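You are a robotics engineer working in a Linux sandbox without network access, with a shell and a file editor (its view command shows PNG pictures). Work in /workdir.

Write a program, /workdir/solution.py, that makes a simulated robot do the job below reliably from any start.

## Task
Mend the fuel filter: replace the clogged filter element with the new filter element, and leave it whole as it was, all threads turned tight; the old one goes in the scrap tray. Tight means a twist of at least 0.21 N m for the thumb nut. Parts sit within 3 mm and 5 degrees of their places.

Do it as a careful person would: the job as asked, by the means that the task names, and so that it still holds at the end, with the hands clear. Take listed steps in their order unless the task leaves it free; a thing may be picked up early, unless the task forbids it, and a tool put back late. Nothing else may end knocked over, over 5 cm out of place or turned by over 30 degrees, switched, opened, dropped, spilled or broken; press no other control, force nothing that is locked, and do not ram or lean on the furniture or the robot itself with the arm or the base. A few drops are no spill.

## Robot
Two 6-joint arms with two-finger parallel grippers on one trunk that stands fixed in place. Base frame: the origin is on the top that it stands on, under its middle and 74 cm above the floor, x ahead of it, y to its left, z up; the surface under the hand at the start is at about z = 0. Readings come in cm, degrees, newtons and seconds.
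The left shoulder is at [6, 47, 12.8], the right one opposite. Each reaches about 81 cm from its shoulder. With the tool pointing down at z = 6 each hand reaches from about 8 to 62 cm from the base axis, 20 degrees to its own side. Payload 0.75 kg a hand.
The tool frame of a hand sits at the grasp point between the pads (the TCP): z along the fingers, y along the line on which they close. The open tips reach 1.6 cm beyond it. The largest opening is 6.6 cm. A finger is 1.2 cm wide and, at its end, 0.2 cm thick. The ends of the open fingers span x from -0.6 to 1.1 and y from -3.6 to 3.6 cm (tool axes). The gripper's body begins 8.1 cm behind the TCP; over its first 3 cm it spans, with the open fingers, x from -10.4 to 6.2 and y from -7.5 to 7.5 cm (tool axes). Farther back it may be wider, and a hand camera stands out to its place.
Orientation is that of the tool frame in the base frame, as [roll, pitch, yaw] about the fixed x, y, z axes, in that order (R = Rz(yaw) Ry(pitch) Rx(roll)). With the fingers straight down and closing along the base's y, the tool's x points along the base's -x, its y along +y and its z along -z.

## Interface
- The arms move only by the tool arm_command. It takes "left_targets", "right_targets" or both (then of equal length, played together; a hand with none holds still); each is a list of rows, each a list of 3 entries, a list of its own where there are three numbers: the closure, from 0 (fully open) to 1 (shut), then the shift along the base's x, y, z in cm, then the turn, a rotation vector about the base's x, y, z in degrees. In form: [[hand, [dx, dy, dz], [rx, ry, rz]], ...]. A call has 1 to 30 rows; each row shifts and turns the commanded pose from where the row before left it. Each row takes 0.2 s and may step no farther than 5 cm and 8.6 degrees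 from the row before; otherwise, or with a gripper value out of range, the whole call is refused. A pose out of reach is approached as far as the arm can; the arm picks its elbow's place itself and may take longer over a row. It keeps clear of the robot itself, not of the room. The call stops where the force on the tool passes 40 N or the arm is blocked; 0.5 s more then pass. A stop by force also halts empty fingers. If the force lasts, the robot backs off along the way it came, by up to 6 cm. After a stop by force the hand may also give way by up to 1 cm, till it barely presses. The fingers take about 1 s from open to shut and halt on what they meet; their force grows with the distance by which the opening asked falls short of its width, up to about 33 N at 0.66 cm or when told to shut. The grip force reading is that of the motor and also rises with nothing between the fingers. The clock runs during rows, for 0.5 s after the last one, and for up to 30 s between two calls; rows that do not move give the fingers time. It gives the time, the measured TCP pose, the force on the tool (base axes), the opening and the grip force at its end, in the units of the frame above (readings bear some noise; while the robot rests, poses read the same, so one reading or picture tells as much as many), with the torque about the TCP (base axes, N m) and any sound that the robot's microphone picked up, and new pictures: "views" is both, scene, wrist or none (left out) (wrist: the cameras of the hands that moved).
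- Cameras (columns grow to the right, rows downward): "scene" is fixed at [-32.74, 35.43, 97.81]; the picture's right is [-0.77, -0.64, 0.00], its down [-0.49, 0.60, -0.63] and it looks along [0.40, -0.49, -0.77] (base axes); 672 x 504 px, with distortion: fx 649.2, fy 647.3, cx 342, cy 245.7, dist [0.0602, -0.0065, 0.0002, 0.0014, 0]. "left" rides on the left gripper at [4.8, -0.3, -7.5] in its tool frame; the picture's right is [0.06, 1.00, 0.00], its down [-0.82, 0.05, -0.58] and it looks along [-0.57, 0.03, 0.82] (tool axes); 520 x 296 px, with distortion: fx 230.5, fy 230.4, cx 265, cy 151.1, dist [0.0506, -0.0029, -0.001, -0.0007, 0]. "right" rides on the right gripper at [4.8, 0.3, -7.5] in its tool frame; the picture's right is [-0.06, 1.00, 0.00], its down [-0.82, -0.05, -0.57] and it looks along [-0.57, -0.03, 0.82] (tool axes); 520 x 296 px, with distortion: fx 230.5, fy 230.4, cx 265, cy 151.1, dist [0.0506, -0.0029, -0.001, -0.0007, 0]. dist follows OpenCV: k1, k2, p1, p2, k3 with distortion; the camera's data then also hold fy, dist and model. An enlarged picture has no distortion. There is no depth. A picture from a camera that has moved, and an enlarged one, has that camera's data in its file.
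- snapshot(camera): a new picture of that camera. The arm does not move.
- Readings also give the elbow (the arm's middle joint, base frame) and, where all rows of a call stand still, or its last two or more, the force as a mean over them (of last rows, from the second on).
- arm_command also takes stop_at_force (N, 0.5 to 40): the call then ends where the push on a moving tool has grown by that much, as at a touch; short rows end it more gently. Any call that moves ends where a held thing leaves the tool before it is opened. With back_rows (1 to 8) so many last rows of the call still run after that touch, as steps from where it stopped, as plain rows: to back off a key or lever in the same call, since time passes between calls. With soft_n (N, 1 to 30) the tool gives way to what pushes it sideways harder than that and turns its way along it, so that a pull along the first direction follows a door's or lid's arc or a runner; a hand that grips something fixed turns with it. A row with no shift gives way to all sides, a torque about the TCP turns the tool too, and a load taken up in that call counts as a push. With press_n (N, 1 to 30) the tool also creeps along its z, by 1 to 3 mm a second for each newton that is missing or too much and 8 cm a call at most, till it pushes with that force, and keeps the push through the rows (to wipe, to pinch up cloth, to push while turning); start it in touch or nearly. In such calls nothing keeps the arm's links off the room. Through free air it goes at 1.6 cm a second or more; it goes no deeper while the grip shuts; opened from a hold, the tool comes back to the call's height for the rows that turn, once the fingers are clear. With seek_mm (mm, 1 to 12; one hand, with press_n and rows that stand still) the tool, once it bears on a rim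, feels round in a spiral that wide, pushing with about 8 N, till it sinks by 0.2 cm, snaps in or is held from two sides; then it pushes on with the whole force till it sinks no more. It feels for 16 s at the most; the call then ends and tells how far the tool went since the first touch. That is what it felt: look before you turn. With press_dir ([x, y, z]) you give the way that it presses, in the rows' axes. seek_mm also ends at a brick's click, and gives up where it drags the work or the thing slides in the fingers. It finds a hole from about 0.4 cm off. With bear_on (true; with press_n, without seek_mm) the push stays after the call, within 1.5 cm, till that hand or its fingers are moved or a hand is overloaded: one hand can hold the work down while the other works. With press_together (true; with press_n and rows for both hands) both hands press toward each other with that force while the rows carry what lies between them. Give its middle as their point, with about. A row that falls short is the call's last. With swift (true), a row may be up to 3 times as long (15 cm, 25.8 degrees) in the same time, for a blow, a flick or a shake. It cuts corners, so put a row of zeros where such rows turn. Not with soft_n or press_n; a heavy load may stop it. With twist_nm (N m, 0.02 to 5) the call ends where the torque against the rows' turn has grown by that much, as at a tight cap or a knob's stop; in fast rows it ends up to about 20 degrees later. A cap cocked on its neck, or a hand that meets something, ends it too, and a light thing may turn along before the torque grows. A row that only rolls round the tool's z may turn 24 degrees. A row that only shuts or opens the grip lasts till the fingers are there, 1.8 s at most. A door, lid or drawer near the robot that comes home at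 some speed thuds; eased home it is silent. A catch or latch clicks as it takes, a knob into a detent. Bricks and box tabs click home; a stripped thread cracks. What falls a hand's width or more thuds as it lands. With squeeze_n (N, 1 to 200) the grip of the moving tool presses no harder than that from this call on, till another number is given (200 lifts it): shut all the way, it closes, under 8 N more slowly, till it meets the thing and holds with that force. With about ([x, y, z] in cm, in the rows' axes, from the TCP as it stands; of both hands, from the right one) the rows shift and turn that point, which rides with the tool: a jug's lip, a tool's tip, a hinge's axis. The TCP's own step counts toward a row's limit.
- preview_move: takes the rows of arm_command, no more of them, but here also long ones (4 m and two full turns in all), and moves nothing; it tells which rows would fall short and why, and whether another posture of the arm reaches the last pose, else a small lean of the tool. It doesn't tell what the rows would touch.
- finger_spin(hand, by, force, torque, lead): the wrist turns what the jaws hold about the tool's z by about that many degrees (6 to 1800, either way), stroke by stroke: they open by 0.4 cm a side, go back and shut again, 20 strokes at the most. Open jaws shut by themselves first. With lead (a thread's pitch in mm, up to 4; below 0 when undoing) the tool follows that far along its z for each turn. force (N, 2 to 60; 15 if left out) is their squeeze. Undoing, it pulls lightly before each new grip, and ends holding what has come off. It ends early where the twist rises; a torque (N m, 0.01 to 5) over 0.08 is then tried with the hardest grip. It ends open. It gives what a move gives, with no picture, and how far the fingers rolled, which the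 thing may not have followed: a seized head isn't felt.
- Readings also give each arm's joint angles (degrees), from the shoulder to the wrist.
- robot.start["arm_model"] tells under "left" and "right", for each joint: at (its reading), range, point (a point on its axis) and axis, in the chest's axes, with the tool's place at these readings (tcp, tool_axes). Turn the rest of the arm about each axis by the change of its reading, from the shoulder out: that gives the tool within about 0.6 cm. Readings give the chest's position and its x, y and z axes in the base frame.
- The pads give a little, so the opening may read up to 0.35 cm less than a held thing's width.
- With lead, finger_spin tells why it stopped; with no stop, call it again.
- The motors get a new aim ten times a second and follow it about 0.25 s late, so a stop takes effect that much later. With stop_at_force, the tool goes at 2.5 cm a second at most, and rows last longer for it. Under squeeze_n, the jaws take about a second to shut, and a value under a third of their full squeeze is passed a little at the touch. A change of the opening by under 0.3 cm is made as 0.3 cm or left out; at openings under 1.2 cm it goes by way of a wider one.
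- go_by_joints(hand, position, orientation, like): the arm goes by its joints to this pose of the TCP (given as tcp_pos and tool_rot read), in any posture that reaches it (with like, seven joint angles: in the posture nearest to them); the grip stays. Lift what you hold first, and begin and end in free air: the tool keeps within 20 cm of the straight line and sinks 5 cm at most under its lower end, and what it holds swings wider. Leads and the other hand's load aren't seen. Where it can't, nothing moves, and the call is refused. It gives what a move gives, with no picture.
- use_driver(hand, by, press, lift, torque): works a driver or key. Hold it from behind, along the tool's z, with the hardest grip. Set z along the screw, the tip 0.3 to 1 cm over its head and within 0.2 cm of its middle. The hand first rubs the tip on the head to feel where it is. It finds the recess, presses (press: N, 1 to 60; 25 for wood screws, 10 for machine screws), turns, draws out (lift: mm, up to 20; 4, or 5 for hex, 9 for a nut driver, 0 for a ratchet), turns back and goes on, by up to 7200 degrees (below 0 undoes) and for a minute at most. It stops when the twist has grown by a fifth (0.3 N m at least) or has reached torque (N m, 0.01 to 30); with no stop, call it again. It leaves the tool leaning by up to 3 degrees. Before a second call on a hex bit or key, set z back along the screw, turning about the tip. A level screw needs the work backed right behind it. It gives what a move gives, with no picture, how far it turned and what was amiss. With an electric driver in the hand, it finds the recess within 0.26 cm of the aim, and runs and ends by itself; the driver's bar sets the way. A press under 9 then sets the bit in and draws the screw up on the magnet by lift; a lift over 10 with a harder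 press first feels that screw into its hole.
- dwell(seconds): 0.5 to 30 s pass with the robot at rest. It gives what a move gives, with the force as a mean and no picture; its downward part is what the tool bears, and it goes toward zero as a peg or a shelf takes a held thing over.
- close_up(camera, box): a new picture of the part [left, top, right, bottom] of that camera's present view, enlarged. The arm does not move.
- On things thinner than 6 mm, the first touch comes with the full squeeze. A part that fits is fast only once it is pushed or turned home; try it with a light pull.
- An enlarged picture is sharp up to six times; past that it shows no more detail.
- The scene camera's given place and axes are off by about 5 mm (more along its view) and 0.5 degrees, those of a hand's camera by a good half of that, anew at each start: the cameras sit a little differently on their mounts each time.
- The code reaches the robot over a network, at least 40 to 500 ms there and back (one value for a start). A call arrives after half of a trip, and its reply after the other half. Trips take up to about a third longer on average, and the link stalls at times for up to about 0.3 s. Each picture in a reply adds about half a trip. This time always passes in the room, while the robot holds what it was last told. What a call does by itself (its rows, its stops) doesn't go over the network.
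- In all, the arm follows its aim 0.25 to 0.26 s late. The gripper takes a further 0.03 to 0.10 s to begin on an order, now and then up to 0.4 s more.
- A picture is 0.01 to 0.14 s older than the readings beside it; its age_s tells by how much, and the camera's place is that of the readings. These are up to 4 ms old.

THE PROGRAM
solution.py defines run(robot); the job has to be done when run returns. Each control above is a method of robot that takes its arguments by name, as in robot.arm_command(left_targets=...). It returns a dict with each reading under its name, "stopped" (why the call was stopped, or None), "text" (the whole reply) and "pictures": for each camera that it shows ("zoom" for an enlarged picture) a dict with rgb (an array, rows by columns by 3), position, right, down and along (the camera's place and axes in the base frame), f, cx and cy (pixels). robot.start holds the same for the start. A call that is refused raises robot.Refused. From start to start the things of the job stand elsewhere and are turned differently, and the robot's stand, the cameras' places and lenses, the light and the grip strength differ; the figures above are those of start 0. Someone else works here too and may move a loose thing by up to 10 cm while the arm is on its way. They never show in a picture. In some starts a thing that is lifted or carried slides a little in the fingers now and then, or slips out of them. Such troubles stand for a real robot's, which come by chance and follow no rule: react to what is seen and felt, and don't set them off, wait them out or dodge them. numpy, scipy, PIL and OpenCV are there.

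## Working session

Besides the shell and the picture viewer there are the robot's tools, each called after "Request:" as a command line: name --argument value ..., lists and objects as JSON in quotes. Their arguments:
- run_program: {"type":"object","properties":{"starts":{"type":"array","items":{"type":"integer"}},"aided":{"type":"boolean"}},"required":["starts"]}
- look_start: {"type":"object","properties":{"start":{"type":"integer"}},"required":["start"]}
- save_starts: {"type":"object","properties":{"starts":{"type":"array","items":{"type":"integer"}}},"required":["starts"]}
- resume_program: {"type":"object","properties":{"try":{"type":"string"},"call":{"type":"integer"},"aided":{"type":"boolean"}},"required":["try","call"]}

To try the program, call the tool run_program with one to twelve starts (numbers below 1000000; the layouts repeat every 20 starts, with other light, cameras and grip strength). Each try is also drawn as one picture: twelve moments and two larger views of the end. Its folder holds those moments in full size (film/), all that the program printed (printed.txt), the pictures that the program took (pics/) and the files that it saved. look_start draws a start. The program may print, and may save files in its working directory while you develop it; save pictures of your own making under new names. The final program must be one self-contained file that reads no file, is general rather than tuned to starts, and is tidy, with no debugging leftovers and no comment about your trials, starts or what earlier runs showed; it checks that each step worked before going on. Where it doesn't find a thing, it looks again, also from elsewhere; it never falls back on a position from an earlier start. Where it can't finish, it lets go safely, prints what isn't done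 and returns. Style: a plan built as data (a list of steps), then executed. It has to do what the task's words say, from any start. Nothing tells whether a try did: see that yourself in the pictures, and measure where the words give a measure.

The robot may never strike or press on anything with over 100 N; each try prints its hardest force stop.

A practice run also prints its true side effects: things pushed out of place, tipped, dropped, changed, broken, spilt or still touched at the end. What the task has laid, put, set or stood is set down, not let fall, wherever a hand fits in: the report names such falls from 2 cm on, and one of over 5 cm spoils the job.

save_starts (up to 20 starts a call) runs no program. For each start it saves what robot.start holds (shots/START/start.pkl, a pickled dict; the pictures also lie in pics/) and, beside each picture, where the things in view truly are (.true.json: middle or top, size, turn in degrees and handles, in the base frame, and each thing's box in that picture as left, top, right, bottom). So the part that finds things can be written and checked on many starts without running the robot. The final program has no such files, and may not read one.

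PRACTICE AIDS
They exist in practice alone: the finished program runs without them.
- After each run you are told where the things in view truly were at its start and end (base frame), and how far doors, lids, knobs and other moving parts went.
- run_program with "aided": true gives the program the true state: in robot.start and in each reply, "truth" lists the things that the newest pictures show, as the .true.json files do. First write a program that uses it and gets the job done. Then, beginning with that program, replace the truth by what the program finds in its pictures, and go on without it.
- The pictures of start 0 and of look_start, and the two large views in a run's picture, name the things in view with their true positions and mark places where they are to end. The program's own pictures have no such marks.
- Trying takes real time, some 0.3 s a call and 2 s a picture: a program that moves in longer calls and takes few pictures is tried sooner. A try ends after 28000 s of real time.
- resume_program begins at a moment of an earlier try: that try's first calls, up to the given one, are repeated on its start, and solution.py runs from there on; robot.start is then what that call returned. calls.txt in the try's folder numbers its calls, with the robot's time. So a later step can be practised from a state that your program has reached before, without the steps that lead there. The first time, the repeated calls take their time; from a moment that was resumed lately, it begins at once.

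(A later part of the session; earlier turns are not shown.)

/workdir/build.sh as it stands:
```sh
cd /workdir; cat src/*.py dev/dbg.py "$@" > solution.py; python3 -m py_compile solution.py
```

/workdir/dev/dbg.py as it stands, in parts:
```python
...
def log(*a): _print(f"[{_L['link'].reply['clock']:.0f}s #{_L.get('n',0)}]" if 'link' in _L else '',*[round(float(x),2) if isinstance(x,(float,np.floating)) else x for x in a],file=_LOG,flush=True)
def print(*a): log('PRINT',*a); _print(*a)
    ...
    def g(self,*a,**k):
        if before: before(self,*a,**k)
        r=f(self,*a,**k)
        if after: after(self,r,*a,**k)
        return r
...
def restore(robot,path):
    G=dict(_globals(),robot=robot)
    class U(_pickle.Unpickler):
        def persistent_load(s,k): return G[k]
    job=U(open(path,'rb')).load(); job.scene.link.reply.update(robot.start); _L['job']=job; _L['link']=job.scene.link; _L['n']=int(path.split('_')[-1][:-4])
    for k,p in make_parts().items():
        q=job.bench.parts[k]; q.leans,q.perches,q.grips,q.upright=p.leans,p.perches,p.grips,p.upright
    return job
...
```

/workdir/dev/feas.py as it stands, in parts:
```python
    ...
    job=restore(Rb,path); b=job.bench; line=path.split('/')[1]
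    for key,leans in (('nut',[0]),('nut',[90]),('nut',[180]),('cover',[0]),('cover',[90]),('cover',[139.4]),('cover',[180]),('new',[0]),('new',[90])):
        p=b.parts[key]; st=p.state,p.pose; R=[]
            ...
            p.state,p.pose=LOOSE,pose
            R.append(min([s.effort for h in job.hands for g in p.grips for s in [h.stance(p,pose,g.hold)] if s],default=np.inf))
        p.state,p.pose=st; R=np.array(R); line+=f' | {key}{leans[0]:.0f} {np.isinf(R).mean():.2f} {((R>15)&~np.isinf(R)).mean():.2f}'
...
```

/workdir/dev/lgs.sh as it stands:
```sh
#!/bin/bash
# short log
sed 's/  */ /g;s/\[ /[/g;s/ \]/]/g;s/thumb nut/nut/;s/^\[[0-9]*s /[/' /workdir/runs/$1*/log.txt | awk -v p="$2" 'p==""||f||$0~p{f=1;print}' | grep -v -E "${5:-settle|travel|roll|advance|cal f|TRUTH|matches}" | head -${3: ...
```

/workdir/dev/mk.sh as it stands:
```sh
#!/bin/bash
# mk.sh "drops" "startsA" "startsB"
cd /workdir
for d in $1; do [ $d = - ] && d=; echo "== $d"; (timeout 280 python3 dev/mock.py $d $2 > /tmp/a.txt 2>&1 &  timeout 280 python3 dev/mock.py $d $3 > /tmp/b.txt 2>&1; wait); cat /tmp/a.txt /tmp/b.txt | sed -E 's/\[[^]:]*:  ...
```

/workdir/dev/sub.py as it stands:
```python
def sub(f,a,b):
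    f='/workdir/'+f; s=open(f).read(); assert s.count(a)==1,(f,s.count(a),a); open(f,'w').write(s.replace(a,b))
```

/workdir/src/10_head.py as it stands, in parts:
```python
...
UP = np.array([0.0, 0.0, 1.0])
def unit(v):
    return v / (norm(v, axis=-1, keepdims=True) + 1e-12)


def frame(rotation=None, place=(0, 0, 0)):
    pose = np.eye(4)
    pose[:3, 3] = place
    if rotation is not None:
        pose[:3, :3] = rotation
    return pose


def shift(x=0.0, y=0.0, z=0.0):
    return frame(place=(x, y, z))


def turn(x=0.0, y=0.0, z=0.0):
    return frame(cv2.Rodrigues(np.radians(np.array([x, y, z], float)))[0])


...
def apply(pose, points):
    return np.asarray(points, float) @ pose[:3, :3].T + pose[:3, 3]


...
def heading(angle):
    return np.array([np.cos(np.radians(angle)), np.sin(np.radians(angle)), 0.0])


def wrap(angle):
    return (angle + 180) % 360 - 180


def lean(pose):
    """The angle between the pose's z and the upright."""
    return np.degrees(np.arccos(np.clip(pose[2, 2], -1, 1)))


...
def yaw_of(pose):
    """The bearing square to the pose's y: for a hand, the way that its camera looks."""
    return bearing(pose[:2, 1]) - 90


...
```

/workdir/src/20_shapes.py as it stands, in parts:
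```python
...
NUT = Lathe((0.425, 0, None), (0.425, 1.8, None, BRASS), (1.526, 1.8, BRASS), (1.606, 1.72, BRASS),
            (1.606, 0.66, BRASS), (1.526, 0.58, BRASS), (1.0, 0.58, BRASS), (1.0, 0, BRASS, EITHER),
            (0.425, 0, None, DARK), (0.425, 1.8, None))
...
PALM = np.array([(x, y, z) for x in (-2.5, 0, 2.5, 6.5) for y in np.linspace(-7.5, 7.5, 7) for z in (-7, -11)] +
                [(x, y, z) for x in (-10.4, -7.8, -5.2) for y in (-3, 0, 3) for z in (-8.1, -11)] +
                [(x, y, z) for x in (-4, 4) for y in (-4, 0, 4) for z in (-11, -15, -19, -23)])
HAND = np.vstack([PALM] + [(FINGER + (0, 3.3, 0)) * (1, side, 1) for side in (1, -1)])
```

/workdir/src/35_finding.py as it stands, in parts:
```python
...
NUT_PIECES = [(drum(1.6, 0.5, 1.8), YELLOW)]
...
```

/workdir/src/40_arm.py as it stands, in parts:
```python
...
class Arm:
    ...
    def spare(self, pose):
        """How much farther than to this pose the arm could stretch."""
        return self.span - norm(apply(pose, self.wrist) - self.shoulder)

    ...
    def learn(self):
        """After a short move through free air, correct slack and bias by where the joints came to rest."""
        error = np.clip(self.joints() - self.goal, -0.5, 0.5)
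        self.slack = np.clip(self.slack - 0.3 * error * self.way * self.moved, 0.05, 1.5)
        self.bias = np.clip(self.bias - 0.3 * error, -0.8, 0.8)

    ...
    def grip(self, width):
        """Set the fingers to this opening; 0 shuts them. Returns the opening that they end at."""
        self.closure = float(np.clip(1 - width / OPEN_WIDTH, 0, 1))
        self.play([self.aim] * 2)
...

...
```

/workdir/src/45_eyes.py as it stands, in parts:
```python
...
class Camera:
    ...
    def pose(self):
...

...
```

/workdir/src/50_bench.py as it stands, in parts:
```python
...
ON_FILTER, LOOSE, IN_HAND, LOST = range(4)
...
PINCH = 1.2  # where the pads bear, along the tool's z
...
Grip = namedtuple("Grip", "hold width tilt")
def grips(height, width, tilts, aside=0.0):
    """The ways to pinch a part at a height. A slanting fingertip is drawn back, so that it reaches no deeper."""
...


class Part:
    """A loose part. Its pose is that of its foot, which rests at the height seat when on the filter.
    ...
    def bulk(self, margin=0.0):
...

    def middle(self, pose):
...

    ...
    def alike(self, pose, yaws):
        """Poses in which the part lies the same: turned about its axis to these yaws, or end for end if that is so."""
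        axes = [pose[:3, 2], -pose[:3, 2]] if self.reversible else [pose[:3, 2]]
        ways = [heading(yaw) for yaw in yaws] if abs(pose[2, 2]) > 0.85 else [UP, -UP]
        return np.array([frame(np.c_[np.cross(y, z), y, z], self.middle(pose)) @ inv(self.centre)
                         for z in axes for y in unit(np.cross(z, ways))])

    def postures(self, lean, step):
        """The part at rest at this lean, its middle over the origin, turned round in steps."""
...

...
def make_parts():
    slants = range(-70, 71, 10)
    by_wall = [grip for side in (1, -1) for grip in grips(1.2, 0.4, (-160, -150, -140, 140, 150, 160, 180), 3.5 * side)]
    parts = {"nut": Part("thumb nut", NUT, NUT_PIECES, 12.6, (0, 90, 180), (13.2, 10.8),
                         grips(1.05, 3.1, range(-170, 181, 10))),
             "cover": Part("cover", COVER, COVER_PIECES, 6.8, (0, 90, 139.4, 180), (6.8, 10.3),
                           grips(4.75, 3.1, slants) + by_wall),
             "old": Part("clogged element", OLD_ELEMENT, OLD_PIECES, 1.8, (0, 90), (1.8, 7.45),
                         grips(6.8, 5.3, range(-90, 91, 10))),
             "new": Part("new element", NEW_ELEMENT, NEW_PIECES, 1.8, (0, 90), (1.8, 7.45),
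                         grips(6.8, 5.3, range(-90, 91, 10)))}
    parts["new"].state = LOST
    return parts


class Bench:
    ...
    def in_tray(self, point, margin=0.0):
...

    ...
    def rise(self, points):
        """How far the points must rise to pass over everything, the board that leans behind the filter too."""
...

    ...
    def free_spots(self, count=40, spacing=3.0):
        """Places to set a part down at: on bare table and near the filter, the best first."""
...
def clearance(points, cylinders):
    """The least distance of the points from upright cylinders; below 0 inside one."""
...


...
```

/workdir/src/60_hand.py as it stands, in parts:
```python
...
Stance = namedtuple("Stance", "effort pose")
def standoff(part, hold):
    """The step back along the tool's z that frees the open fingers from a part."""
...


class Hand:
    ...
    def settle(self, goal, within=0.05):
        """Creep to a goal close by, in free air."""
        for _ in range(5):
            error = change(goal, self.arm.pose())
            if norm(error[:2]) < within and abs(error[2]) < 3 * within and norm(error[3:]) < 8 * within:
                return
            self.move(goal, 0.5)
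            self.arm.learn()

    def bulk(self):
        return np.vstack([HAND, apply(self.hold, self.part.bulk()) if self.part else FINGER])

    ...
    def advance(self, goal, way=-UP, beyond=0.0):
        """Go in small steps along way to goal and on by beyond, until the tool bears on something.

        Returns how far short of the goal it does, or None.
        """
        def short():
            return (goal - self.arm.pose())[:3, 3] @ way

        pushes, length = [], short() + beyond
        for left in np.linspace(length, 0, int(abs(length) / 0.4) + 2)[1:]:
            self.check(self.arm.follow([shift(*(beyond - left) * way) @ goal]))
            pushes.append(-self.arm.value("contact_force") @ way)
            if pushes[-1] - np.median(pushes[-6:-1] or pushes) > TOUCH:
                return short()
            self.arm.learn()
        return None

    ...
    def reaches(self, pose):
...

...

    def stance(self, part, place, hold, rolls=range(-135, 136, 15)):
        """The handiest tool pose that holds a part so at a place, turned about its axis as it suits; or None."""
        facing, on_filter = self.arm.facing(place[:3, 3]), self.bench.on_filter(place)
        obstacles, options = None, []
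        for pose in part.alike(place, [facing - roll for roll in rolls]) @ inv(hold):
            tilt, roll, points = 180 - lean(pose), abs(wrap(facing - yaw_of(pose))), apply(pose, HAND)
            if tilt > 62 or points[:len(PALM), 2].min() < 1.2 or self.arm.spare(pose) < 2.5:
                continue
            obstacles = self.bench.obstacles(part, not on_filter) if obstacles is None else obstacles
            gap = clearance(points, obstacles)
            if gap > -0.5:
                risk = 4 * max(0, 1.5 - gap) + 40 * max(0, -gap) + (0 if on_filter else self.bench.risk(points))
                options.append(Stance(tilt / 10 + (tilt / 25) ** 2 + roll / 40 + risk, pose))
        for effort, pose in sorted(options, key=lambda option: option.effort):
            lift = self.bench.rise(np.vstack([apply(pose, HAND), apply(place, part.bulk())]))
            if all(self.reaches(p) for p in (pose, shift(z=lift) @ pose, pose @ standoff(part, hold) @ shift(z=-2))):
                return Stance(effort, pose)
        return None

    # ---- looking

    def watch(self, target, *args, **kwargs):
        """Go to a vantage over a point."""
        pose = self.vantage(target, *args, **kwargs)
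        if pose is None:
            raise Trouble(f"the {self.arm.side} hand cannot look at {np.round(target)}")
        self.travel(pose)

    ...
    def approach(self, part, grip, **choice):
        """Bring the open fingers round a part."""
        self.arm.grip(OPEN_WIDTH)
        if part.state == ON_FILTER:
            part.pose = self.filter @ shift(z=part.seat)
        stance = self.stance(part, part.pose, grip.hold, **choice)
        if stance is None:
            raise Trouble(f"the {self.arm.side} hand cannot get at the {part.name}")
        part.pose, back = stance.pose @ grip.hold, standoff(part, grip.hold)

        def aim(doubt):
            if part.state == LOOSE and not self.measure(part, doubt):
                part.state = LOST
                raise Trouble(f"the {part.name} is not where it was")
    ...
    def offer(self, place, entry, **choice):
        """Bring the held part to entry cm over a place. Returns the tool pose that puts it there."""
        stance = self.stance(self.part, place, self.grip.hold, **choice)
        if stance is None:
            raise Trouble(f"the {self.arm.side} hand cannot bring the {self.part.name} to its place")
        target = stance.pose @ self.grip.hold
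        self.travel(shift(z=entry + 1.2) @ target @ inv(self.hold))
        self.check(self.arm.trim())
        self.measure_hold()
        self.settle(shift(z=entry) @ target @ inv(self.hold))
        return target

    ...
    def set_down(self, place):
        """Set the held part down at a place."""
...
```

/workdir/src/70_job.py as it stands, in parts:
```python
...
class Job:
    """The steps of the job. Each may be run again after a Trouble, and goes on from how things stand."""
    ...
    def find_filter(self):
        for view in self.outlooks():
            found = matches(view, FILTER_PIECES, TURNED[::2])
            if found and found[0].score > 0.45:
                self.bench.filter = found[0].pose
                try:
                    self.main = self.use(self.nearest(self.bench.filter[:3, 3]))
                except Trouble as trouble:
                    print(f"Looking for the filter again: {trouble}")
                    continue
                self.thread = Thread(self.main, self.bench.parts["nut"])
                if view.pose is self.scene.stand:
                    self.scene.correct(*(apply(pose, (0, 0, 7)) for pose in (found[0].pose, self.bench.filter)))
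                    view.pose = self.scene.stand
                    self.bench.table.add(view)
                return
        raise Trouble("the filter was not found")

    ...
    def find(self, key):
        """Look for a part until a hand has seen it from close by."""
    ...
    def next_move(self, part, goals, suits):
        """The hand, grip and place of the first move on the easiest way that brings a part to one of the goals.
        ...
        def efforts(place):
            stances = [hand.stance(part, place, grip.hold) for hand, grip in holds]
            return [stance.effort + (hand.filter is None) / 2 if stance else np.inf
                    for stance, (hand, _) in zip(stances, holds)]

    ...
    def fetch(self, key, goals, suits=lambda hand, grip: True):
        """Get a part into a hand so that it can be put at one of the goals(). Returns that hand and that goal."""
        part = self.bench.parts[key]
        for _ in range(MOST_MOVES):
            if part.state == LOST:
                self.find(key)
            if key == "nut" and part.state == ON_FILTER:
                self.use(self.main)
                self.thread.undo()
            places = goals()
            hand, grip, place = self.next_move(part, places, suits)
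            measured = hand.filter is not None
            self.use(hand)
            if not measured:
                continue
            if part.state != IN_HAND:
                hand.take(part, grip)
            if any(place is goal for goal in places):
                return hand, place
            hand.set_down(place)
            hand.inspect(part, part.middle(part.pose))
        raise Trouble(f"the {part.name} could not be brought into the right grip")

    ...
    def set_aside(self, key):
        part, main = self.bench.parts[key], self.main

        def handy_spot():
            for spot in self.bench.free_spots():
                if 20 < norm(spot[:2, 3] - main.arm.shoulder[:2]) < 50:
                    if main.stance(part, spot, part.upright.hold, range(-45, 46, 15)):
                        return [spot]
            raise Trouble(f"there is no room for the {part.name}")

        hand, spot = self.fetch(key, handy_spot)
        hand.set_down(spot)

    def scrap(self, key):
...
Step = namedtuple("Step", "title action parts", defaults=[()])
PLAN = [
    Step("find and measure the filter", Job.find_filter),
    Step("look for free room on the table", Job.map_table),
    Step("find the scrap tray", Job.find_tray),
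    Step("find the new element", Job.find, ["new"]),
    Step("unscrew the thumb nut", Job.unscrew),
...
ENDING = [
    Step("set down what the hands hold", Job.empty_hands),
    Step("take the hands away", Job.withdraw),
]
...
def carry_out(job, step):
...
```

```bash
cd /workdir && python3 - <<'E'
exec(open('dev/sub.py').read())
f='src/50_bench.py'
sub(f,'''        """Poses in which the part lies the same: turned about its axis to these yaws, or end for end if that is so."""
        axes = [pose[:3, 2], -pose[:3, 2]] if self.reversible else [pose[:3, 2]]
        ways = [heading(yaw) for yaw in yaws] if abs(pose[2, 2]) > 0.85 else [UP, -UP]
        return np.array([frame(np.c_[np.cross(y, z), y, z], self.middle(pose)) @ inv(self.centre)
                         for z in axes for y in unit(np.cross(z, ways))])
''','''        """Poses in which the part looks the same: end for end, or spun about its axis, to these yaws if it stands."""
        axis = pose[:3, 2]
        if abs(axis[2]) > 0.85:
            ways = [heading(yaw) for yaw in yaws]
        else:
            ways = [side * UP + slope * np.cross(axis, UP) for side in (1, -1) for slope in (0, 0.25, -0.25, 0.5, -0.5)]
        return np.array([frame(np.c_[np.cross(y, z), y, z], self.middle(pose)) @ inv(self.centre)
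                         for z in ([axis, -axis] if self.reversible else [axis]) for y in unit(np.cross(z, ways))])
''')
sub(f,'''    parts = {"nut": Part("thumb nut", NUT, NUT_PIECES, 12.6, (0, 90, 180), (13.2, 10.8),
                         grips(1.05, 3.1, range(-170, 181, 10))),''','''    by_faces = [Grip(shift(z=PINCH) @ turn(x=90) @ turn(z=90) @ shift(z=-0.9), 1.75, 90)]
    parts = {"nut": Part("thumb nut", NUT, NUT_PIECES, 12.6, (0, 90, 180), (13.2, 10.8),
                         grips(1.05, 3.1, range(-170, 181, 10)) + by_faces),''')
sub(f,'''by_faces = [Grip(shift(z=PINCH) @ turn(x=90) @ turn(z=90) @ shift(z=-0.9), 1.75, 90)]''','''by_faces = [Grip(shift(z=PINCH) @ turn(x=side) @ turn(z=90) @ shift(z=-0.9), 1.75, 90) for side in (90, -90)]''')
f='src/60_hand.py'
s=open(f).read()
a=s.index('    def stance('); b=s.index('    # ---- looking')
s=s[:a]+'''    def stance(self, part, poses, hold):
        """The handiest tool pose that holds a part so in one of these poses, which are all alike; or None."""
        tools = poses @ inv(hold)
        heights = tools[:, 2, :3] @ HAND.T + tools[:, 2, 3:]
        tools = tools[(tools[:, 2, 2] < -0.47) & (heights[:, :len(PALM)].min(1) > 1.2) & (heights.min(1) > 0.2)]
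        tools = [tool for tool in tools if self.arm.spare(tool) > 2.5]
        if not tools:
            return None
        facing, on_filter, options = self.arm.facing(poses[0, :3, 3]), self.bench.on_filter(poses[0]), []
        obstacles = self.bench.obstacles(part, not on_filter)
        for tool in tools:
            tilt, roll, points = 180 - lean(tool), abs(wrap(facing - yaw_of(tool))), apply(tool, HAND)
            gap = clearance(points, obstacles)
            if gap > -0.5:
                risk = 4 * max(0, 1.5 - gap) + 40 * max(0, -gap) + (0 if on_filter else self.bench.risk(points))
                options.append(Stance(tilt / 10 + (tilt / 25) ** 2 + roll / 40 + risk, tool))
        for effort, tool in sorted(options, key=lambda option: option.effort):
            lift = self.bench.rise(apply(tool, np.vstack([HAND, apply(hold, part.bulk())])))
            if all(self.reaches(p) for p in (tool, shift(z=lift) @ tool, tool @ standoff(part, hold) @ shift(z=-2))):
                return Stance(effort, tool)
        return None

'''+s[b:]
s=s.replace('''    def stance(self, part, poses, hold):''','''    def alike(self, part, place, rolls=range(-135, 136, 15)):
        """The poses of a part at a place, spun about its axis by these rolls of the wrist."""
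        return part.alike(place, self.arm.facing(place[:3, 3]) - np.array(rolls))

    def stance(self, part, poses, hold):''')
s=s.replace("self.stance(part, part.pose, grip.hold, **choice)","self.stance(part, self.alike(part, part.pose, **choice), grip.hold)")
s=s.replace("self.stance(self.part, place, self.grip.hold, **choice)","self.stance(self.part, self.alike(self.part, place, **choice), self.grip.hold)")
open(f,'w').write(s)
f='src/70_job.py'
sub(f,'''            stances = [hand.stance(part, place, grip.hold) for hand, grip in holds]
''','''            poses = {hand: hand.alike(part, place) for hand in self.hands}
            stances = [hand.stance(part, poses[hand], grip.hold) for hand, grip in holds]
''')
sub(f,"if main.stance(part, spot, part.upright.hold, range(-45, 46, 15)):","if main.stance(part, main.alike(part, spot, range(-45, 46, 15)), part.upright.hold):")
sub('dev/feas.py',"for h in job.hands for g in p.grips for s in [h.stance(p,pose,g.hold)]","for h in job.hands for A in [h.alike(p,pose)] for g in p.grips for s in [h.stance(p,A,g.hold)]")
sub('dev/feas.py',"""(('nut',[0]),('nut',[90]),('nut',[180]),('cover',[0]),('cover',[90]),('cover',[139.4]),('cover',[180]),('new',[0]),('new',[90]))""","""(('nut',[90]),('cover',[90]),('new',[90]))""")
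E
cat > /tmp/p.py <<'E'
exec(open('/workdir/dev/feas.py').read().split("if __name__")[0])
import cProfile,pstats
job=restore(Rb,'runs/036_start228/state_199.pkl'); p=job.bench.parts['cover']; print(p.state,p.middle(p.pose),p.pose[:3,2])
pr=cProfile.Profile(); pr.enable()
try: r=job.next_move(p,[job.bench.free_spots()[0]],lambda h,g:True); print(r[0].arm.side,r[1].tilt,r[1].width,r[2][:3,3])
except Trouble as t: print(t)
pr.disable(); pstats.Stats(pr).sort_stats('cumtime').print_stats(14)
E
python3 /tmp/p.py | cut -c1-130 | grep -v '^$'; (python3 dev/feas.py 60 runs/036_start222/state_179.pkl & python3 dev/feas.py 60 runs/036_start223/state_152.pkl; wait)
```

```text
1 [ -4.24 -10.28   3.7 ] [ 0.99 -0.16 -0.01]
right -70 3.1 [-12.55 -20.45   3.7 ]
         6564180 function calls (6564069 primitive calls) in 7.304 seconds
   Ordered by: cumulative time
   List reduced from 290 to 14 due to restriction <14>
   ncalls  tottime  percall  cumtime  percall filename:lineno(function)
        1    0.000    0.000    7.267    7.267 <string>:1846(g)
        1    0.001    0.001    7.267    7.267 <string>:1621(next_move)
       47    0.006    0.000    7.244    0.154 <string>:1628(efforts)
     2726    0.090    0.000    7.118    0.003 <string>:1166(stance)
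     1358    0.002    0.000    3.980    0.003 {built-in method builtins.all}
     3325    0.003    0.000    3.964    0.001 <string>:1184(<genexpr>)
     2295    0.009    0.000    3.961    0.002 <string>:1145(reaches)
     1925    0.099    0.000    3.857    0.002 <string>:666(solve)
    12069    0.590    0.000    2.205    0.000 <string>:631(chain)
     1853    0.226    0.000    1.353    0.001 <string>:999(obstacles)
     1030    0.133    0.000    1.152    0.001 <string>:1016(rise)
    12069    0.259    0.000    1.015    0.000 <string>:51(to_vector)
     6798    0.015    0.000    0.976    0.000 <string>:912(bulk)
    13596    0.061    0.000    0.927    0.000 <string>:434(drum)
036_start223 | nut90 0.02 0.13 | cover90 0.00 0.13 | new90 0.00 0.00
036_start222 | nut90 0.00 0.05 | cover90 0.05 0.05 | new90 0.00 0.00
```

```bash
cd /workdir && python3 - <<'E'
exec(open('dev/sub.py').read())
f='src/70_job.py'
sub(f,'''        hand, spot = self.fetch(key, handy_spot)
        hand.set_down(spot)
''','''        if part.state == LOST:
            self.find(key)
        if part.state != LOOSE or self.bench.on_filter(part.pose) or self.bench.in_tray(part.middle(part.pose)):
            hand, spot = self.fetch(key, handy_spot)
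            hand.set_down(spot)
''')
sub(f,"        except Trouble as trouble:\n            print(f\"{step.title}","        except (Trouble, np.linalg.LinAlgError) as trouble:\n            print(f\"{step.title}")
E
cat > dev/stage2.py <<'E'
def _lay(job,key,lean_,only=None,slopes=None):
    part=job.bench.parts[key]; G=part.grips; A=Part.alike
    def goals():
        return [spot@p for spot in job.bench.free_spots(4,9) for p in part.postures(lean_,60)]
    if only: part.grips=[g for g in G if g.width==only]
    if slopes: Part.alike=lambda s,pose,yaws:(lambda r: r if abs(pose[2,2])>.85 else r[[k for k in range(len(r)) if k%5 in slopes]])(A(s,pose,yaws))
    try:
        hand,spot=job.fetch(key,goals); log('  tool',hand.arm.pose()[:3,:3].round(2).tolist()); hand.set_down(spot)
    finally: part.grips=G; Part.alike=A
    job.find(key)
def _try(title,action,*parts):
    return Step(title,action,parts)
STAGE=PLAN[:8]+[_try('lay nut 90',_lay,'nut',90),_try('nut faces',_lay,'nut',90,1.75),_try('nut faces lean',_lay,'nut',90,1.75,(3,4)),_try('nut lean',_lay,'nut',90,3.1,(1,2)),_try('nut back',_lay,'nut',0),
  _try('lay cover 90',_lay,'cover',90),_try('cover lean',_lay,'cover',90,3.1,(3,4)),_try('cover back',_lay,'cover',0),
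  _try('lay new 90',_lay,'new',90),_try('new lean',_lay,'new',90,None,(3,4))]+PLAN[8:]
ATTEMPTS=3
def run(robot):
    job=Job(robot)
    for step in STAGE:
        if not carry_out(job,step): carry_out(job,ENDING[0])
    carry_out(job,ENDING[1])
E
cat src/*.py | awk 'length>120{print NR": "$0}'; dev/mk.sh "- cover:90 new:90" "0 1 3" "5 19 8" 230; ./build.sh dev/stage2.py
```

```text
== 
0 687s leaflet 9.0 pole 0.0 cpu 8 calr (0,-21) r0 (26,-20) r20 (15,10) r0 r0 r0
1 748s leaflet 9.0 pole 0.0 cpu 9 call calr (15,16) l0 (14,2) l0 (30,28) r20 l0 l0
3 682s leaflet 9.0 pole 0.0 cpu 8 calr (15,-26) r0 (27,-32) r20 (30,8) r0 r0 r0
5 703s leaflet 9.0 pole 0.0 cpu 8 calr (22,-30) r0 (-2,-18) r10 (20,4) r0 r0 r0
19 746s leaflet 9.0 pole 0.0 cpu 9 call (26,15) l0 (0,18) calr r10 (10,-18) l0 l0 l0
8 684s leaflet 9.0 pole 0.0 cpu 8 calr (9,-26) r0 (0,-21) r20 (15,10) r0 r0 r0
== cover:90
0 1034s leaflet 9.0 pole 1.6 cpu 25 calr (0,-21) r0 DROP(29,-22,30) r20 (15,10) r0 r140 (20,-36)L90 r50 (-8,-16) r0 r0
1 454s leaflet 9.0 pole 0.0 cpu 45 call calr (15,16) l0 DROP(41,1,10) l0 (30,28) r20 [no hand can move the cover] [no hand can move the cover] [no hand can move the cover] [no hand can move the cover] [no hand can move the cover] 
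3 766s leaflet 4.6 pole 0.0 cpu 14 calr (15,-26) r0 DROP(9,-27,-150) r20 (30,8) r0 r-50 (20,-38) r0 r0
5 768s leaflet 9.0 pole 0.0 cpu 15 calr (22,-30) r0 DROP(8,-35,147) r10 (20,4) r0 r40 (-2,-18) r0 r0
19 855s leaflet 9.0 pole 0.0 cpu 18 call (26,15) l0 DROP(25,7,-30) calr r10 (10,-18) l0 r50 (26,-8) r10 l0
8 774s leaflet 9.0 pole 10.1 cpu 16 calr (9,-26) r0 DROP(-2,-23,152) r20 (15,10) r0 r60 (22,-39) r0 r0
== new:90
0 1063s leaflet -3.7 pole 7.7 cpu 21 calr (0,-21) r0 (26,-20) r20 (15,10) DROP(29,-22,30) r90 (-5,-19)L90 r-50 (3,-30) r0 r0 r0
1 962s leaflet 9.0 pole 0.0 cpu 22 call calr (15,16) l0 (14,2) l0 (30,28) DROP(41,1,10) r-80 (27,-24)L90 r-40 (10,-10) l20 l0 l0
3 805s leaflet 5.3 pole 0.0 cpu 13 calr (15,-26) r0 (27,-32) r20 (30,8) DROP(9,-27,-150) r-50 (24,-44) r0 r0 r0
5 819s leaflet 2.3 pole 0.0 cpu 14 calr (22,-30) r0 (-2,-18) r10 (20,4) DROP(30,-1,103) r-60 (21,-40) r0 r0 r0
19 900s leaflet 9.0 pole 0.0 cpu 17 call (26,15) l0 (0,18) calr r10 (10,-18) DROP(25,7,-30) r50 (27,-16) r10 l0 l0
8 372s leaflet 9.0 pole 0.0 cpu 28 calr (9,-26) r0 (0,-21) r20 (15,10) DROP(-2,-23,152) [no hand can move the new element] [no hand can move the new element] [no hand can move the new element] [no hand can move the new element] [n
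```

Request:
run_program --starts '[229,226,225]' --aided true

```text
start 229: the program ran to its end; ended at 2068 s after 1061 calls; force stops 0; side effects: none; picture: runs/037_start229/film.png
truly, at the start (base frame, cm): new filter element middle [16.3, -24.6, 4.1], turned 92.0 degrees; filter cover middle [27.0, -15.0, 9.7], turned -90.0 degrees; thumb nut middle [27.0, -15.0, 13.5], turned -90.0 degrees; scrap top [30.0, 6.0, 0.4], turned -90.0 degrees; valve pack middle [29.4, 21.0, 1.1], turned 180.0 degrees; leaflet middle [53.7, -14.4, 13.3], turned -93.0 degrees
truly, at the end (base frame, cm): filter cover middle [26.9, -15.0, 9.7], turned 34.0 degrees; thumb nut middle [27.0, -15.0, 13.5], turned 6.0 degrees; clogged filter element middle [30.2, 4.4, 4.5], turned -67.0 degrees; scrap top [30.0, 6.0, 0.4], turned -90.0 degrees; valve pack middle [29.4, 21.0, 1.1], turned 180.0 degrees

start 226: the program ran to its end; ended at 2794 s after 1549 calls; force stops 0; side effects: none; picture: runs/037_start226/film.png
truly, at the start (base frame, cm): new filter element middle [26.2, -13.5, 4.1], turned 47.0 degrees; filter cover middle [27.0, 5.0, 9.7], turned -90.0 degrees; thumb nut middle [27.0, 5.0, 13.5], turned -90.0 degrees; scrap top [30.0, 26.0, 0.4], turned -90.0 degrees; scrap tray middle [30.0, 26.0, 1.8], turned -90.0 degrees; leaflet middle [54.5, 0.1, 13.3], turned -82.0 degrees; valve pack middle [29.4, 41.0, 1.1], turned 180.0 degrees; ball bearing middle [3.4, 9.0, 0.7], turned -97.0 degrees
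truly, at the end (base frame, cm): filter cover middle [27.0, 5.0, 9.7], turned 46.0 degrees; thumb nut middle [27.0, 5.0, 13.5], turned -127.0 degrees; clogged filter element middle [29.8, 27.8, 4.5], turned -60.0 degrees; scrap top [30.0, 26.0, 0.4], turned -90.0 degrees; valve pack middle [29.4, 41.0, 1.1], turned 180.0 degrees; scrap tray middle [30.0, 26.0, 1.8], turned -90.0 degrees; duct tape middle [59.0, -50.0, 2.4], turned -30.0 degrees
nut back: the thumb nut slipped out of the fingers
cover back: the cover slipped out of the fingers
lay new 90: the new element slipped out of the fingers
put the new element in: the new element slipped out of the fingers
start the thumb nut on its thread: the thumb nut slipped out of the fingers
start the thumb nut on its thread: the thumb nut slipped out of the fingers
start the thumb nut on its thread: the thumb nut slipped out of the fingers

start 225: the program ran to its end; ended at 1387 s after 857 calls; force stops 0; side effects: none; picture: runs/037_start225/film.png
truly, at the start (base frame, cm): new filter element middle [7.7, -24.8, 4.1], turned -128.0 degrees; filter cover middle [17.0, -15.0, 9.7], turned -90.0 degrees; thumb nut middle [17.0, -15.0, 13.5], turned -90.0 degrees; scrap top [20.0, 6.0, 0.4], turned -90.0 degrees; leaflet middle [42.8, -26.3, 13.3], turned -101.0 degrees; duct tape middle [49.0, -70.0, 2.4], turned -30.0 degrees; valve pack middle [19.4, 21.0, 1.1], turned 180.0 degrees
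truly, at the end (base frame, cm): filter cover middle [17.0, -15.0, 9.7], turned -135.0 degrees; thumb nut middle [17.0, -15.0, 13.5], turned -35.0 degrees; clogged filter element middle [20.5, 4.2, 4.5], turned -87.0 degrees; scrap top [20.0, 6.0, 0.4], turned -90.0 degrees; leaflet middle [42.8, -26.3, 13.3], turned -101.0 degrees; valve pack middle [19.4, 21.0, 1.1], turned 180.0 degrees; duct tape middle [49.0, -70.0, 2.4], turned -30.0 degrees
nut faces: no hand can move the thumb nut
nut faces: no hand can move the thumb nut
nut faces: no hand can move the thumb nut
nut faces lean: no hand can move the thumb nut
nut faces lean: no hand can move the thumb nut
nut faces lean: no hand can move the thumb nut
nut lean: no hand can move the thumb nut
nut lean: no hand can move the thumb nut
nut lean: no hand can move the thumb nut
lay new 90: the new element is not where it was
```

```bash
cd /workdir && for s in 229 226; do echo "--- $s"; dev/lgs.sh 037_start$s 'nut faces' 400 165 'settle|travel|roll|cal f|matches|judge|TRUTH|SOUND|seated|measure|tool' | sed -E 's/Fz.*//' | grep -v -E 'advance -> None' | head -52; done
```

```text
--- 229
[#270] ===== nut faces
[#270] next move nut right grip tilt 90 w 1.75 to [6. -21. 1.61] lean 90 to 0 goal cpu 0.4
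[#291] closed nut 1.79 33.1
[#295] hold nut [0.82, 0.8, 0.8] d [0.16 0.03 0.05 -0.02 -0. 0.24] [5.6 -21.16 4.74] lean 90 to -0 true [5.6, -21.7, 4.5] tilt 89 yaw 90.0
[#303] advance -> 0.13 n 6 end [0.03 0.05 0.13] 
[#305] released nut 1 [6.04 -20.93 1.74] lean 90 to 0
[#314] inspected nut [6. -21.3 1.61] True [6.1 -21.02 1.61] lean 90 to 1 true [6.0, -21.5, 1.5] tilt 90 yaw 90.0
[#314] ===== nut faces lean
[#314] next move nut right grip tilt 90 w 1.75 to [28.5 -30. 1.61] lean 90 to -60 goal cpu 0.3
[#337] closed nut 1.79 33.0
[#341] hold nut [0.82, 0.83, 0.84] d [-0.09 0.05 -0.21 -0.12 0. 0.03] [29.02 -30.26 5.03] lean 90 to -60 true [28.4, -30.6, 4.9] tilt 90 yaw 30.0
[#352] advance -> -0.0 n 6 end [-0.08 0.06 -0.] 
[#354] released nut 1 [28.38 -29.95 1.63] lean 90 to -60
[#363] inspected nut [28.2 -30. 1.61] True [28.34 -29.95 1.61] lean 90 to -60 true [27.9, -30.3, 1.5] tilt 90 yaw 30.0
[#363] ===== nut lean
[#363] next move nut right grip tilt -90 w 3.1 to [6. -21. 1.61] lean 90 to -60 goal cpu 0.3
[#385] closed nut 3.1 33.0
[#389] hold nut [0.93, 0.94, 0.94] d [-0.04 0.01 -0.04 0. -1.02 0.06] [5.69 -21.22 4.63] lean 91 to -60 true [5.7, -21.8, 4.4] tilt 90 yaw 30.0
[#395] advance -> 0.1 n 5 end [0.01 -0.02 0.1] 
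[#397] released nut 1 [6.05 -21.18 1.7] lean 90 to -60
[#406] inspected nut [6.6 -21.3 1.61] True [6.38 -21.13 1.61] lean 90 to -60 true [6.3, -21.6, 1.6] tilt 90 yaw 30.0
[#406] ===== nut back
[#406] next move nut right grip tilt 90 w 1.75 to [34.5 -37.5 1.61] lean 90 to -45 STOP cpu 5.4
[#425] closed nut 1.79 33.0
[#430] hold nut [0.84, 0.9, 0.81] d [0.09 0.04 -0.33 -0.35 -0. 0.19] [34.36 -37.77 5.01] lean 91 to -45 true [33.7, -38.0, 4.8] tilt 90 yaw 45.0
[#438] advance -> 0.11 n 6 end [0.12 0.01 0.11] 
[#440] released nut 1 [34.63 -37.48 1.73] lean 90 to -45
[#447] inspected nut [34.63 -37.48 1.61] True [33.18 -38.86 1.61] lean 90 to -45 true [32.6, -39.1, 1.6] tilt 90 yaw 45.0
[#447] next move nut right grip tilt 50 w 3.1 to [36. -27. 0.9] lean 0 to 0 goal cpu 5.5
[#471] closed nut 3.04 32.9
[#477] hold nut [0.83, 0.69, 0.55] d [-0.05 0.01 0.01 0.38 0.63 -0.46] [36.17 -26.77 3.52] lean 2 to 72 true [35.2, -27.2, 3.2] tilt 3 yaw -146.0
[#489] advance -> 0.15 n 7 end [0.21 0.1 0.15] 
[#491] released nut 1 [36.24 -26.87 1.07] lean 1 to -126
[#500] inspected nut [36. -27. 1.61] True [35.98 -26.93 0.9] lean 1 to 23 true [35.4, -27.3, 0.9] tilt 0 yaw -147.0
[#500] ===== lay cover 90
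[#500] next move cover right grip tilt 40 w 3.1 to [6. -21. 3.7] lean 90 to 60 goal cpu 7.4
[#525] closed cover 3.1 32.9
[#529] hold cover [0.96, 0.56, 0.54] d [-0.18 0.01 -0.09 0.05 0.07 0.16] [6.33 -20.98 6.96] lean 89 to 61 true [6.1, -21.4, 7.1] tilt 88 yaw -30.0
[#541] advance -> -0.21 n 7 end [0.05 0.04 -0.21] 
[#543] released cover 1 [6.04 -20.95 3.49] lean 90 to 60
[#553] inspected cover [6.6 -21.6 3.7] True [6.5 -21.3 3.7] lean 90 to 60 true [6.4, -21.7, 3.6] tilt 90 yaw -30.0
[#553] ===== cover lean
[#553] next move cover right grip tilt 70 w 3.1 to [33. -37.5 3.7] lean 90 to 0 goal cpu 0.9
[#576] closed cover 3.04 32.3
[#581] hold cover [0.88, 0.57, 0.84] d [0.06 0.01 -0.14 -0.04 -0.23 0.09] [33.14 -38.11 6.94] lean 89 to 0 true [32.4, -38.2, 6.9] tilt 89 yaw -89.0
[#591] advance -> -0.06 n 6 end [0.07 0.03 -0.06] 
[#593] released cover 1 [33.05 -37.49 3.64] lean 90 to -0
[#603] inspected cover [33. -37.2 3.7] True [32.93 -36.96 3.7] lean 90 to -1 true [32.3, -37.2, 3.7] tilt 90 yaw -90.0
[#603] ===== cover back
[#603] next move cover right grip tilt 60 w 3.1 to [25.5 -28.5 2.9] lean 0 to 0 goal cpu 5.5
[#631] closed cover 3.1 33.0
[#637] hold cover [0.93, 0.76, 0.6] d [0.03 0.01 -0.1 -0.14 0.08 0.27] [25.59 -28.57 5.74] lean 2 to 73 true [24.8, -28.7, 5.5] tilt 2 yaw 23.0
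--- 226
[#260] ===== nut faces
[#260] next move nut right grip tilt 90 w 1.75 to [10.5 -15. 1.61] lean 90 to 180 goal cpu 0.5
[#284] closed nut 1.78 32.8
[#288] hold nut [0.89, 0.89, 0.82] d [-0.01 -0.03 -0.26 0.05 -0. 0.03] [10.57 -14.73 4.88] lean 90 to -179 true [10.6, -15.0, 4.7] tilt 90 yaw 88.0
[#295] advance -> 0.19 n 5 end [-0.04 0.01 0.19] 
[#297] released nut 1 [10.45 -15. 1.8] lean 90 to -180
[#306] inspected nut [10.5 -12.9 1.61] True [10.39 -12.9 1.61] lean 90 to 180 true [10.5, -13.1, 1.6] tilt 90 yaw 90.0
[#306] ===== nut faces lean
[#306] next move nut right grip tilt 90 w 1.75 to [13.5 1.5 1.61] lean 90 to 180 goal cpu 0.4
[#329] closed nut 1.78 32.7
[#333] hold nut [0.82, 0.85, 0.87] d [0.12 -0.03 -0.15 0.28 -0. -0.24] [13.6 0.87 4.79] lean 90 to 180 true [13.6, 0.8, 4.5] tilt 89 yaw 89.0
[#344] advance -> 0.25 n 6 end [0.09 0.18 0.25] 
[#346] released nut 1 [13.63 1.7 1.86] lean 90 to -180
[#359] inspected nut [13.8 -0.9 1.61] True [13.55 -0.27 1.61] lean 90 to -179 true [13.6, -0.5, 1.6] tilt 90 yaw -89.0
[#359] ===== nut lean
[#359] next move nut left grip tilt -90 w 3.1 to [16.5 24. 1.61] lean 90 to 120 goal cpu 0.4
[#379] closed nut 3.09 32.9
[#383] hold nut [0.9, 0.9, 0.91] d [-0.08 -0. 0.08 0. -0.57 -0.04] [16.67 24.05 4.46] lean 90 to 121 true [16.1, 24.5, 4.3] tilt 89 yaw -149.0
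[#394] advance -> 0.14 n 6 end [-0.16 -0.13 0.14] 
[#396] released nut 1 [16.32 23.87 1.75] lean 90 to 120
[#405] inspected nut [16.2 24. 1.61] True [16.41 24. 1.61] lean 90 to 120 true [15.9, 24.5, 1.6] tilt 90 yaw -150.0
[#405] ===== nut back
[#405] next move nut left grip tilt -70 w 3.1 to [13.5 -13.5 1.61] lean 90 to 90 STOP cpu 6.2
[#426] closed nut 3.04 33.0
[#431] hold nut [1.0, 0.97, 1.0] d [-0.02 0. 0.11 -0.04 0.34 -0.1] [13.73 -13.39 5.29] lean 90 to 90 true [13.2, -13.1, 5.3] tilt 89 yaw -178.0
[#441] advance -> -0.05 n 7 end [0.17 -0.24 -0.05] 
[#443] released nut 1 [13.66 -13.75 1.58] lean 91 to 90
[#450] inspected nut [13.66 -13.75 1.61] True [13.08 -13.85 1.61] lean 91 to 91 true [12.5, -13.4, 1.6] tilt 90 yaw 179.0
[#450] next move nut right grip tilt 50 w 3.1 to [19.5 -7.5 0.9] lean 0 to 0 goal cpu 7.2
[#473] closed nut 3.09 32.9
[#478] hold nut [0.91, 0.91, 0.4] d [-0.08 0.01 0.09 -0.11 0.15 0.13] [19.09 -7.68 3.57] lean 2 to 32 true [19.1, -7.9, 3.4] tilt 2 yaw -175.0
[#482] released nut 3 [19.58 -7.36 3.27] lean 1 to -86
[#482] PRINT nut back: the nut slipped out of the fingers
[#490] inspected nut [19.2 -7.8 1.61] True [19.37 -7.59 0.9] lean 2 to -12 true [19.4, -7.8, 0.9] tilt 0 yaw -170.0
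[#490] next move nut right grip tilt 0 w 3.1 to [10.5 -13.5 0.9] lean 0 to 0 goal cpu 1.0
[#512] closed nut 3.01 32.9
[#516] hold nut [0.91, 0.98, 0.88] d [-0.21 0. 0.04 -0.16 -1.79 -0.] [10.43 -13.45 3.63] lean 1 to -64 true [10.5, -13.9, 3.8] tilt 1 yaw -83.0
[#527] advance -> -0.13 n 6 end [0.05 -0.09 -0.13] 
[#529] released nut 1 [10.53 -13.6 0.78] lean 0 to -133
[#538] inspected nut [10.5 -13.8 1.61] True [10.45 -13.73 0.9] lean 2 to 3 true [10.6, -14.0, 0.9] tilt 0 yaw -84.0
[#538] ===== lay cover 90
[#538] next move cover left grip tilt -40 w 3.1 to [16.5 4.5 3.7] lean 90 to 120 goal cpu 6.7
[#566] closed cover 3.13 33.0
[#571] hold cover [0.67, 0.34, 0.48] d [0.06 0.02 -0.27 0.07 -1.48 0.06] [16.18 5. 6.37] lean 89 to 119 true [15.5, 5.5, 6.2] tilt 88 yaw -11.0
[#582] advance -> 0.08 n 7 end [0.12 -0.19 0.08] 
[#584] released cover 1 [16.62 4.29 3.84] lean 91 to 120
[#593] inspected cover [16.5 4.2 3.7] True [16.93 4.69 3.7] lean 91 to 120 true [16.5, 5.1, 3.7] tilt 90 yaw 30.0
[#593] ===== cover lean
[#593] next move cover left grip tilt -70 w 3.1 to [15. 18. 3.7] lean 90 to 120 goal cpu 0.8
[#623] closed cover 3.09 33.1
[#627] hold cover [0.89, 0.38, 0.91] d [-0.25 0. -0.08 0.04 -0.27 0.21] [15.71 18.01 6.97] lean 90 to 121 true [15.0, 18.6, 6.8] tilt 90 yaw 30.0
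[#638] advance -> -0.16 n 6 end [-0.04 -0.09 -0.16] 
```

```bash
cd /workdir && dev/lgs.sh 037_start225 'lay nut 90' 400 165 'settle|travel|roll|cal f|matches|judge|TRUTH|SOUND|seated|measure|tool|advance|hold|closed' | head -22; ls runs/037_start225/state*; grep -E "inspected" runs/037_start226/log.txt | grep False | cut -c1-150
```

```text
[#199] ===== lay nut 90
[#199] next move nut right grip tilt -40 w 3.1 to [22.5 -39. 1.61] lean 90 to 120 goal cpu 7.8
[#234] TEXT ["right hand out of reach, approached as far as the arm can: row 1 (row 1: the arm would meet the robot's body; short by 0.5 cm and 0.0 degrees)"]
[#235] TEXT ["right hand out of reach, approached as far as the arm can: row 1 (row 1: the arm would meet the robot's body; short by 0.5 cm and 0.0 degrees)"]
[#236] TEXT ["right hand out of reach, approached as far as the arm can: row 1 (row 1: the arm would meet the robot's body; short by 0.5 cm and 0.0 degrees)"]
[#237] TEXT ["right hand out of reach, approached as far as the arm can: row 1 (row 1: the arm would meet the robot's body; short by 0.5 cm and 0.0 degrees)"]
[#238] TEXT ["right hand out of reach, approached as far as the arm can: row 1 (row 1: the arm would meet the robot's body; short by 0.5 cm and 0.0 degrees)"]
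[#240] released nut 3 [22.44 -39.17 4.41] lean 90 to 120
[#251] inspected nut [22.8 -41.1 1.61] True [23.55 -41.05 0.9] lean 1 to -68 true [23.8, -41.0, 0.9] tilt 0 yaw 151.0
[#251] ===== nut faces
[#251] PRINT nut faces: no hand can move the nut
[#251] PRINT nut faces: no hand can move the nut
[#251] PRINT nut faces: no hand can move the nut
[#251] ===== nut faces lean
[#251] PRINT nut faces lean: no hand can move the nut
[#251] PRINT nut faces lean: no hand can move the nut
[#251] PRINT nut faces lean: no hand can move the nut
[#251] ===== nut lean
[#251] PRINT nut lean: no hand can move the nut
[#251] PRINT nut lean: no hand can move the nut
[#251] PRINT nut lean: no hand can move the nut
[#251] ===== nut back
runs/037_start225/state_0.pkl
runs/037_start225/state_110.pkl
runs/037_start225/state_123.pkl
runs/037_start225/state_155.pkl
runs/037_start225/state_16.pkl
runs/037_start225/state_199.pkl
runs/037_start225/state_23.pkl
runs/037_start225/state_25.pkl
runs/037_start225/state_251.pkl
runs/037_start225/state_296.pkl
runs/037_start225/state_33.pkl
runs/037_start225/state_350.pkl
runs/037_start225/state_405.pkl
runs/037_start225/state_452.pkl
runs/037_start225/state_516.pkl
runs/037_start225/state_562.pkl
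runs/037_start225/state_672.pkl
runs/037_start225/state_727.pkl
runs/037_start225/state_755.pkl
runs/037_start225/state_854.pkl
[1278s #684]  inspected cover [27.02  5.16  9.7 ] False  true [8.4, 6.9, 2.9] tilt 0 yaw 78.0
```

```bash
cd /workdir && python3 - <<'E'
exec(open('dev/sub.py').read())
sub('src/60_hand.py','''            self.arm.learn()
        return None

    # ---- choosing''','''            self.arm.learn()
        return short() if short() > 0.7 else None

    # ---- choosing''')
sub('src/60_hand.py','''        Returns how far short of the goal it does, or None.''','''        Returns how far short of the goal it was held up, or None.''')
E
./build.sh
```

```text
(no output)
```

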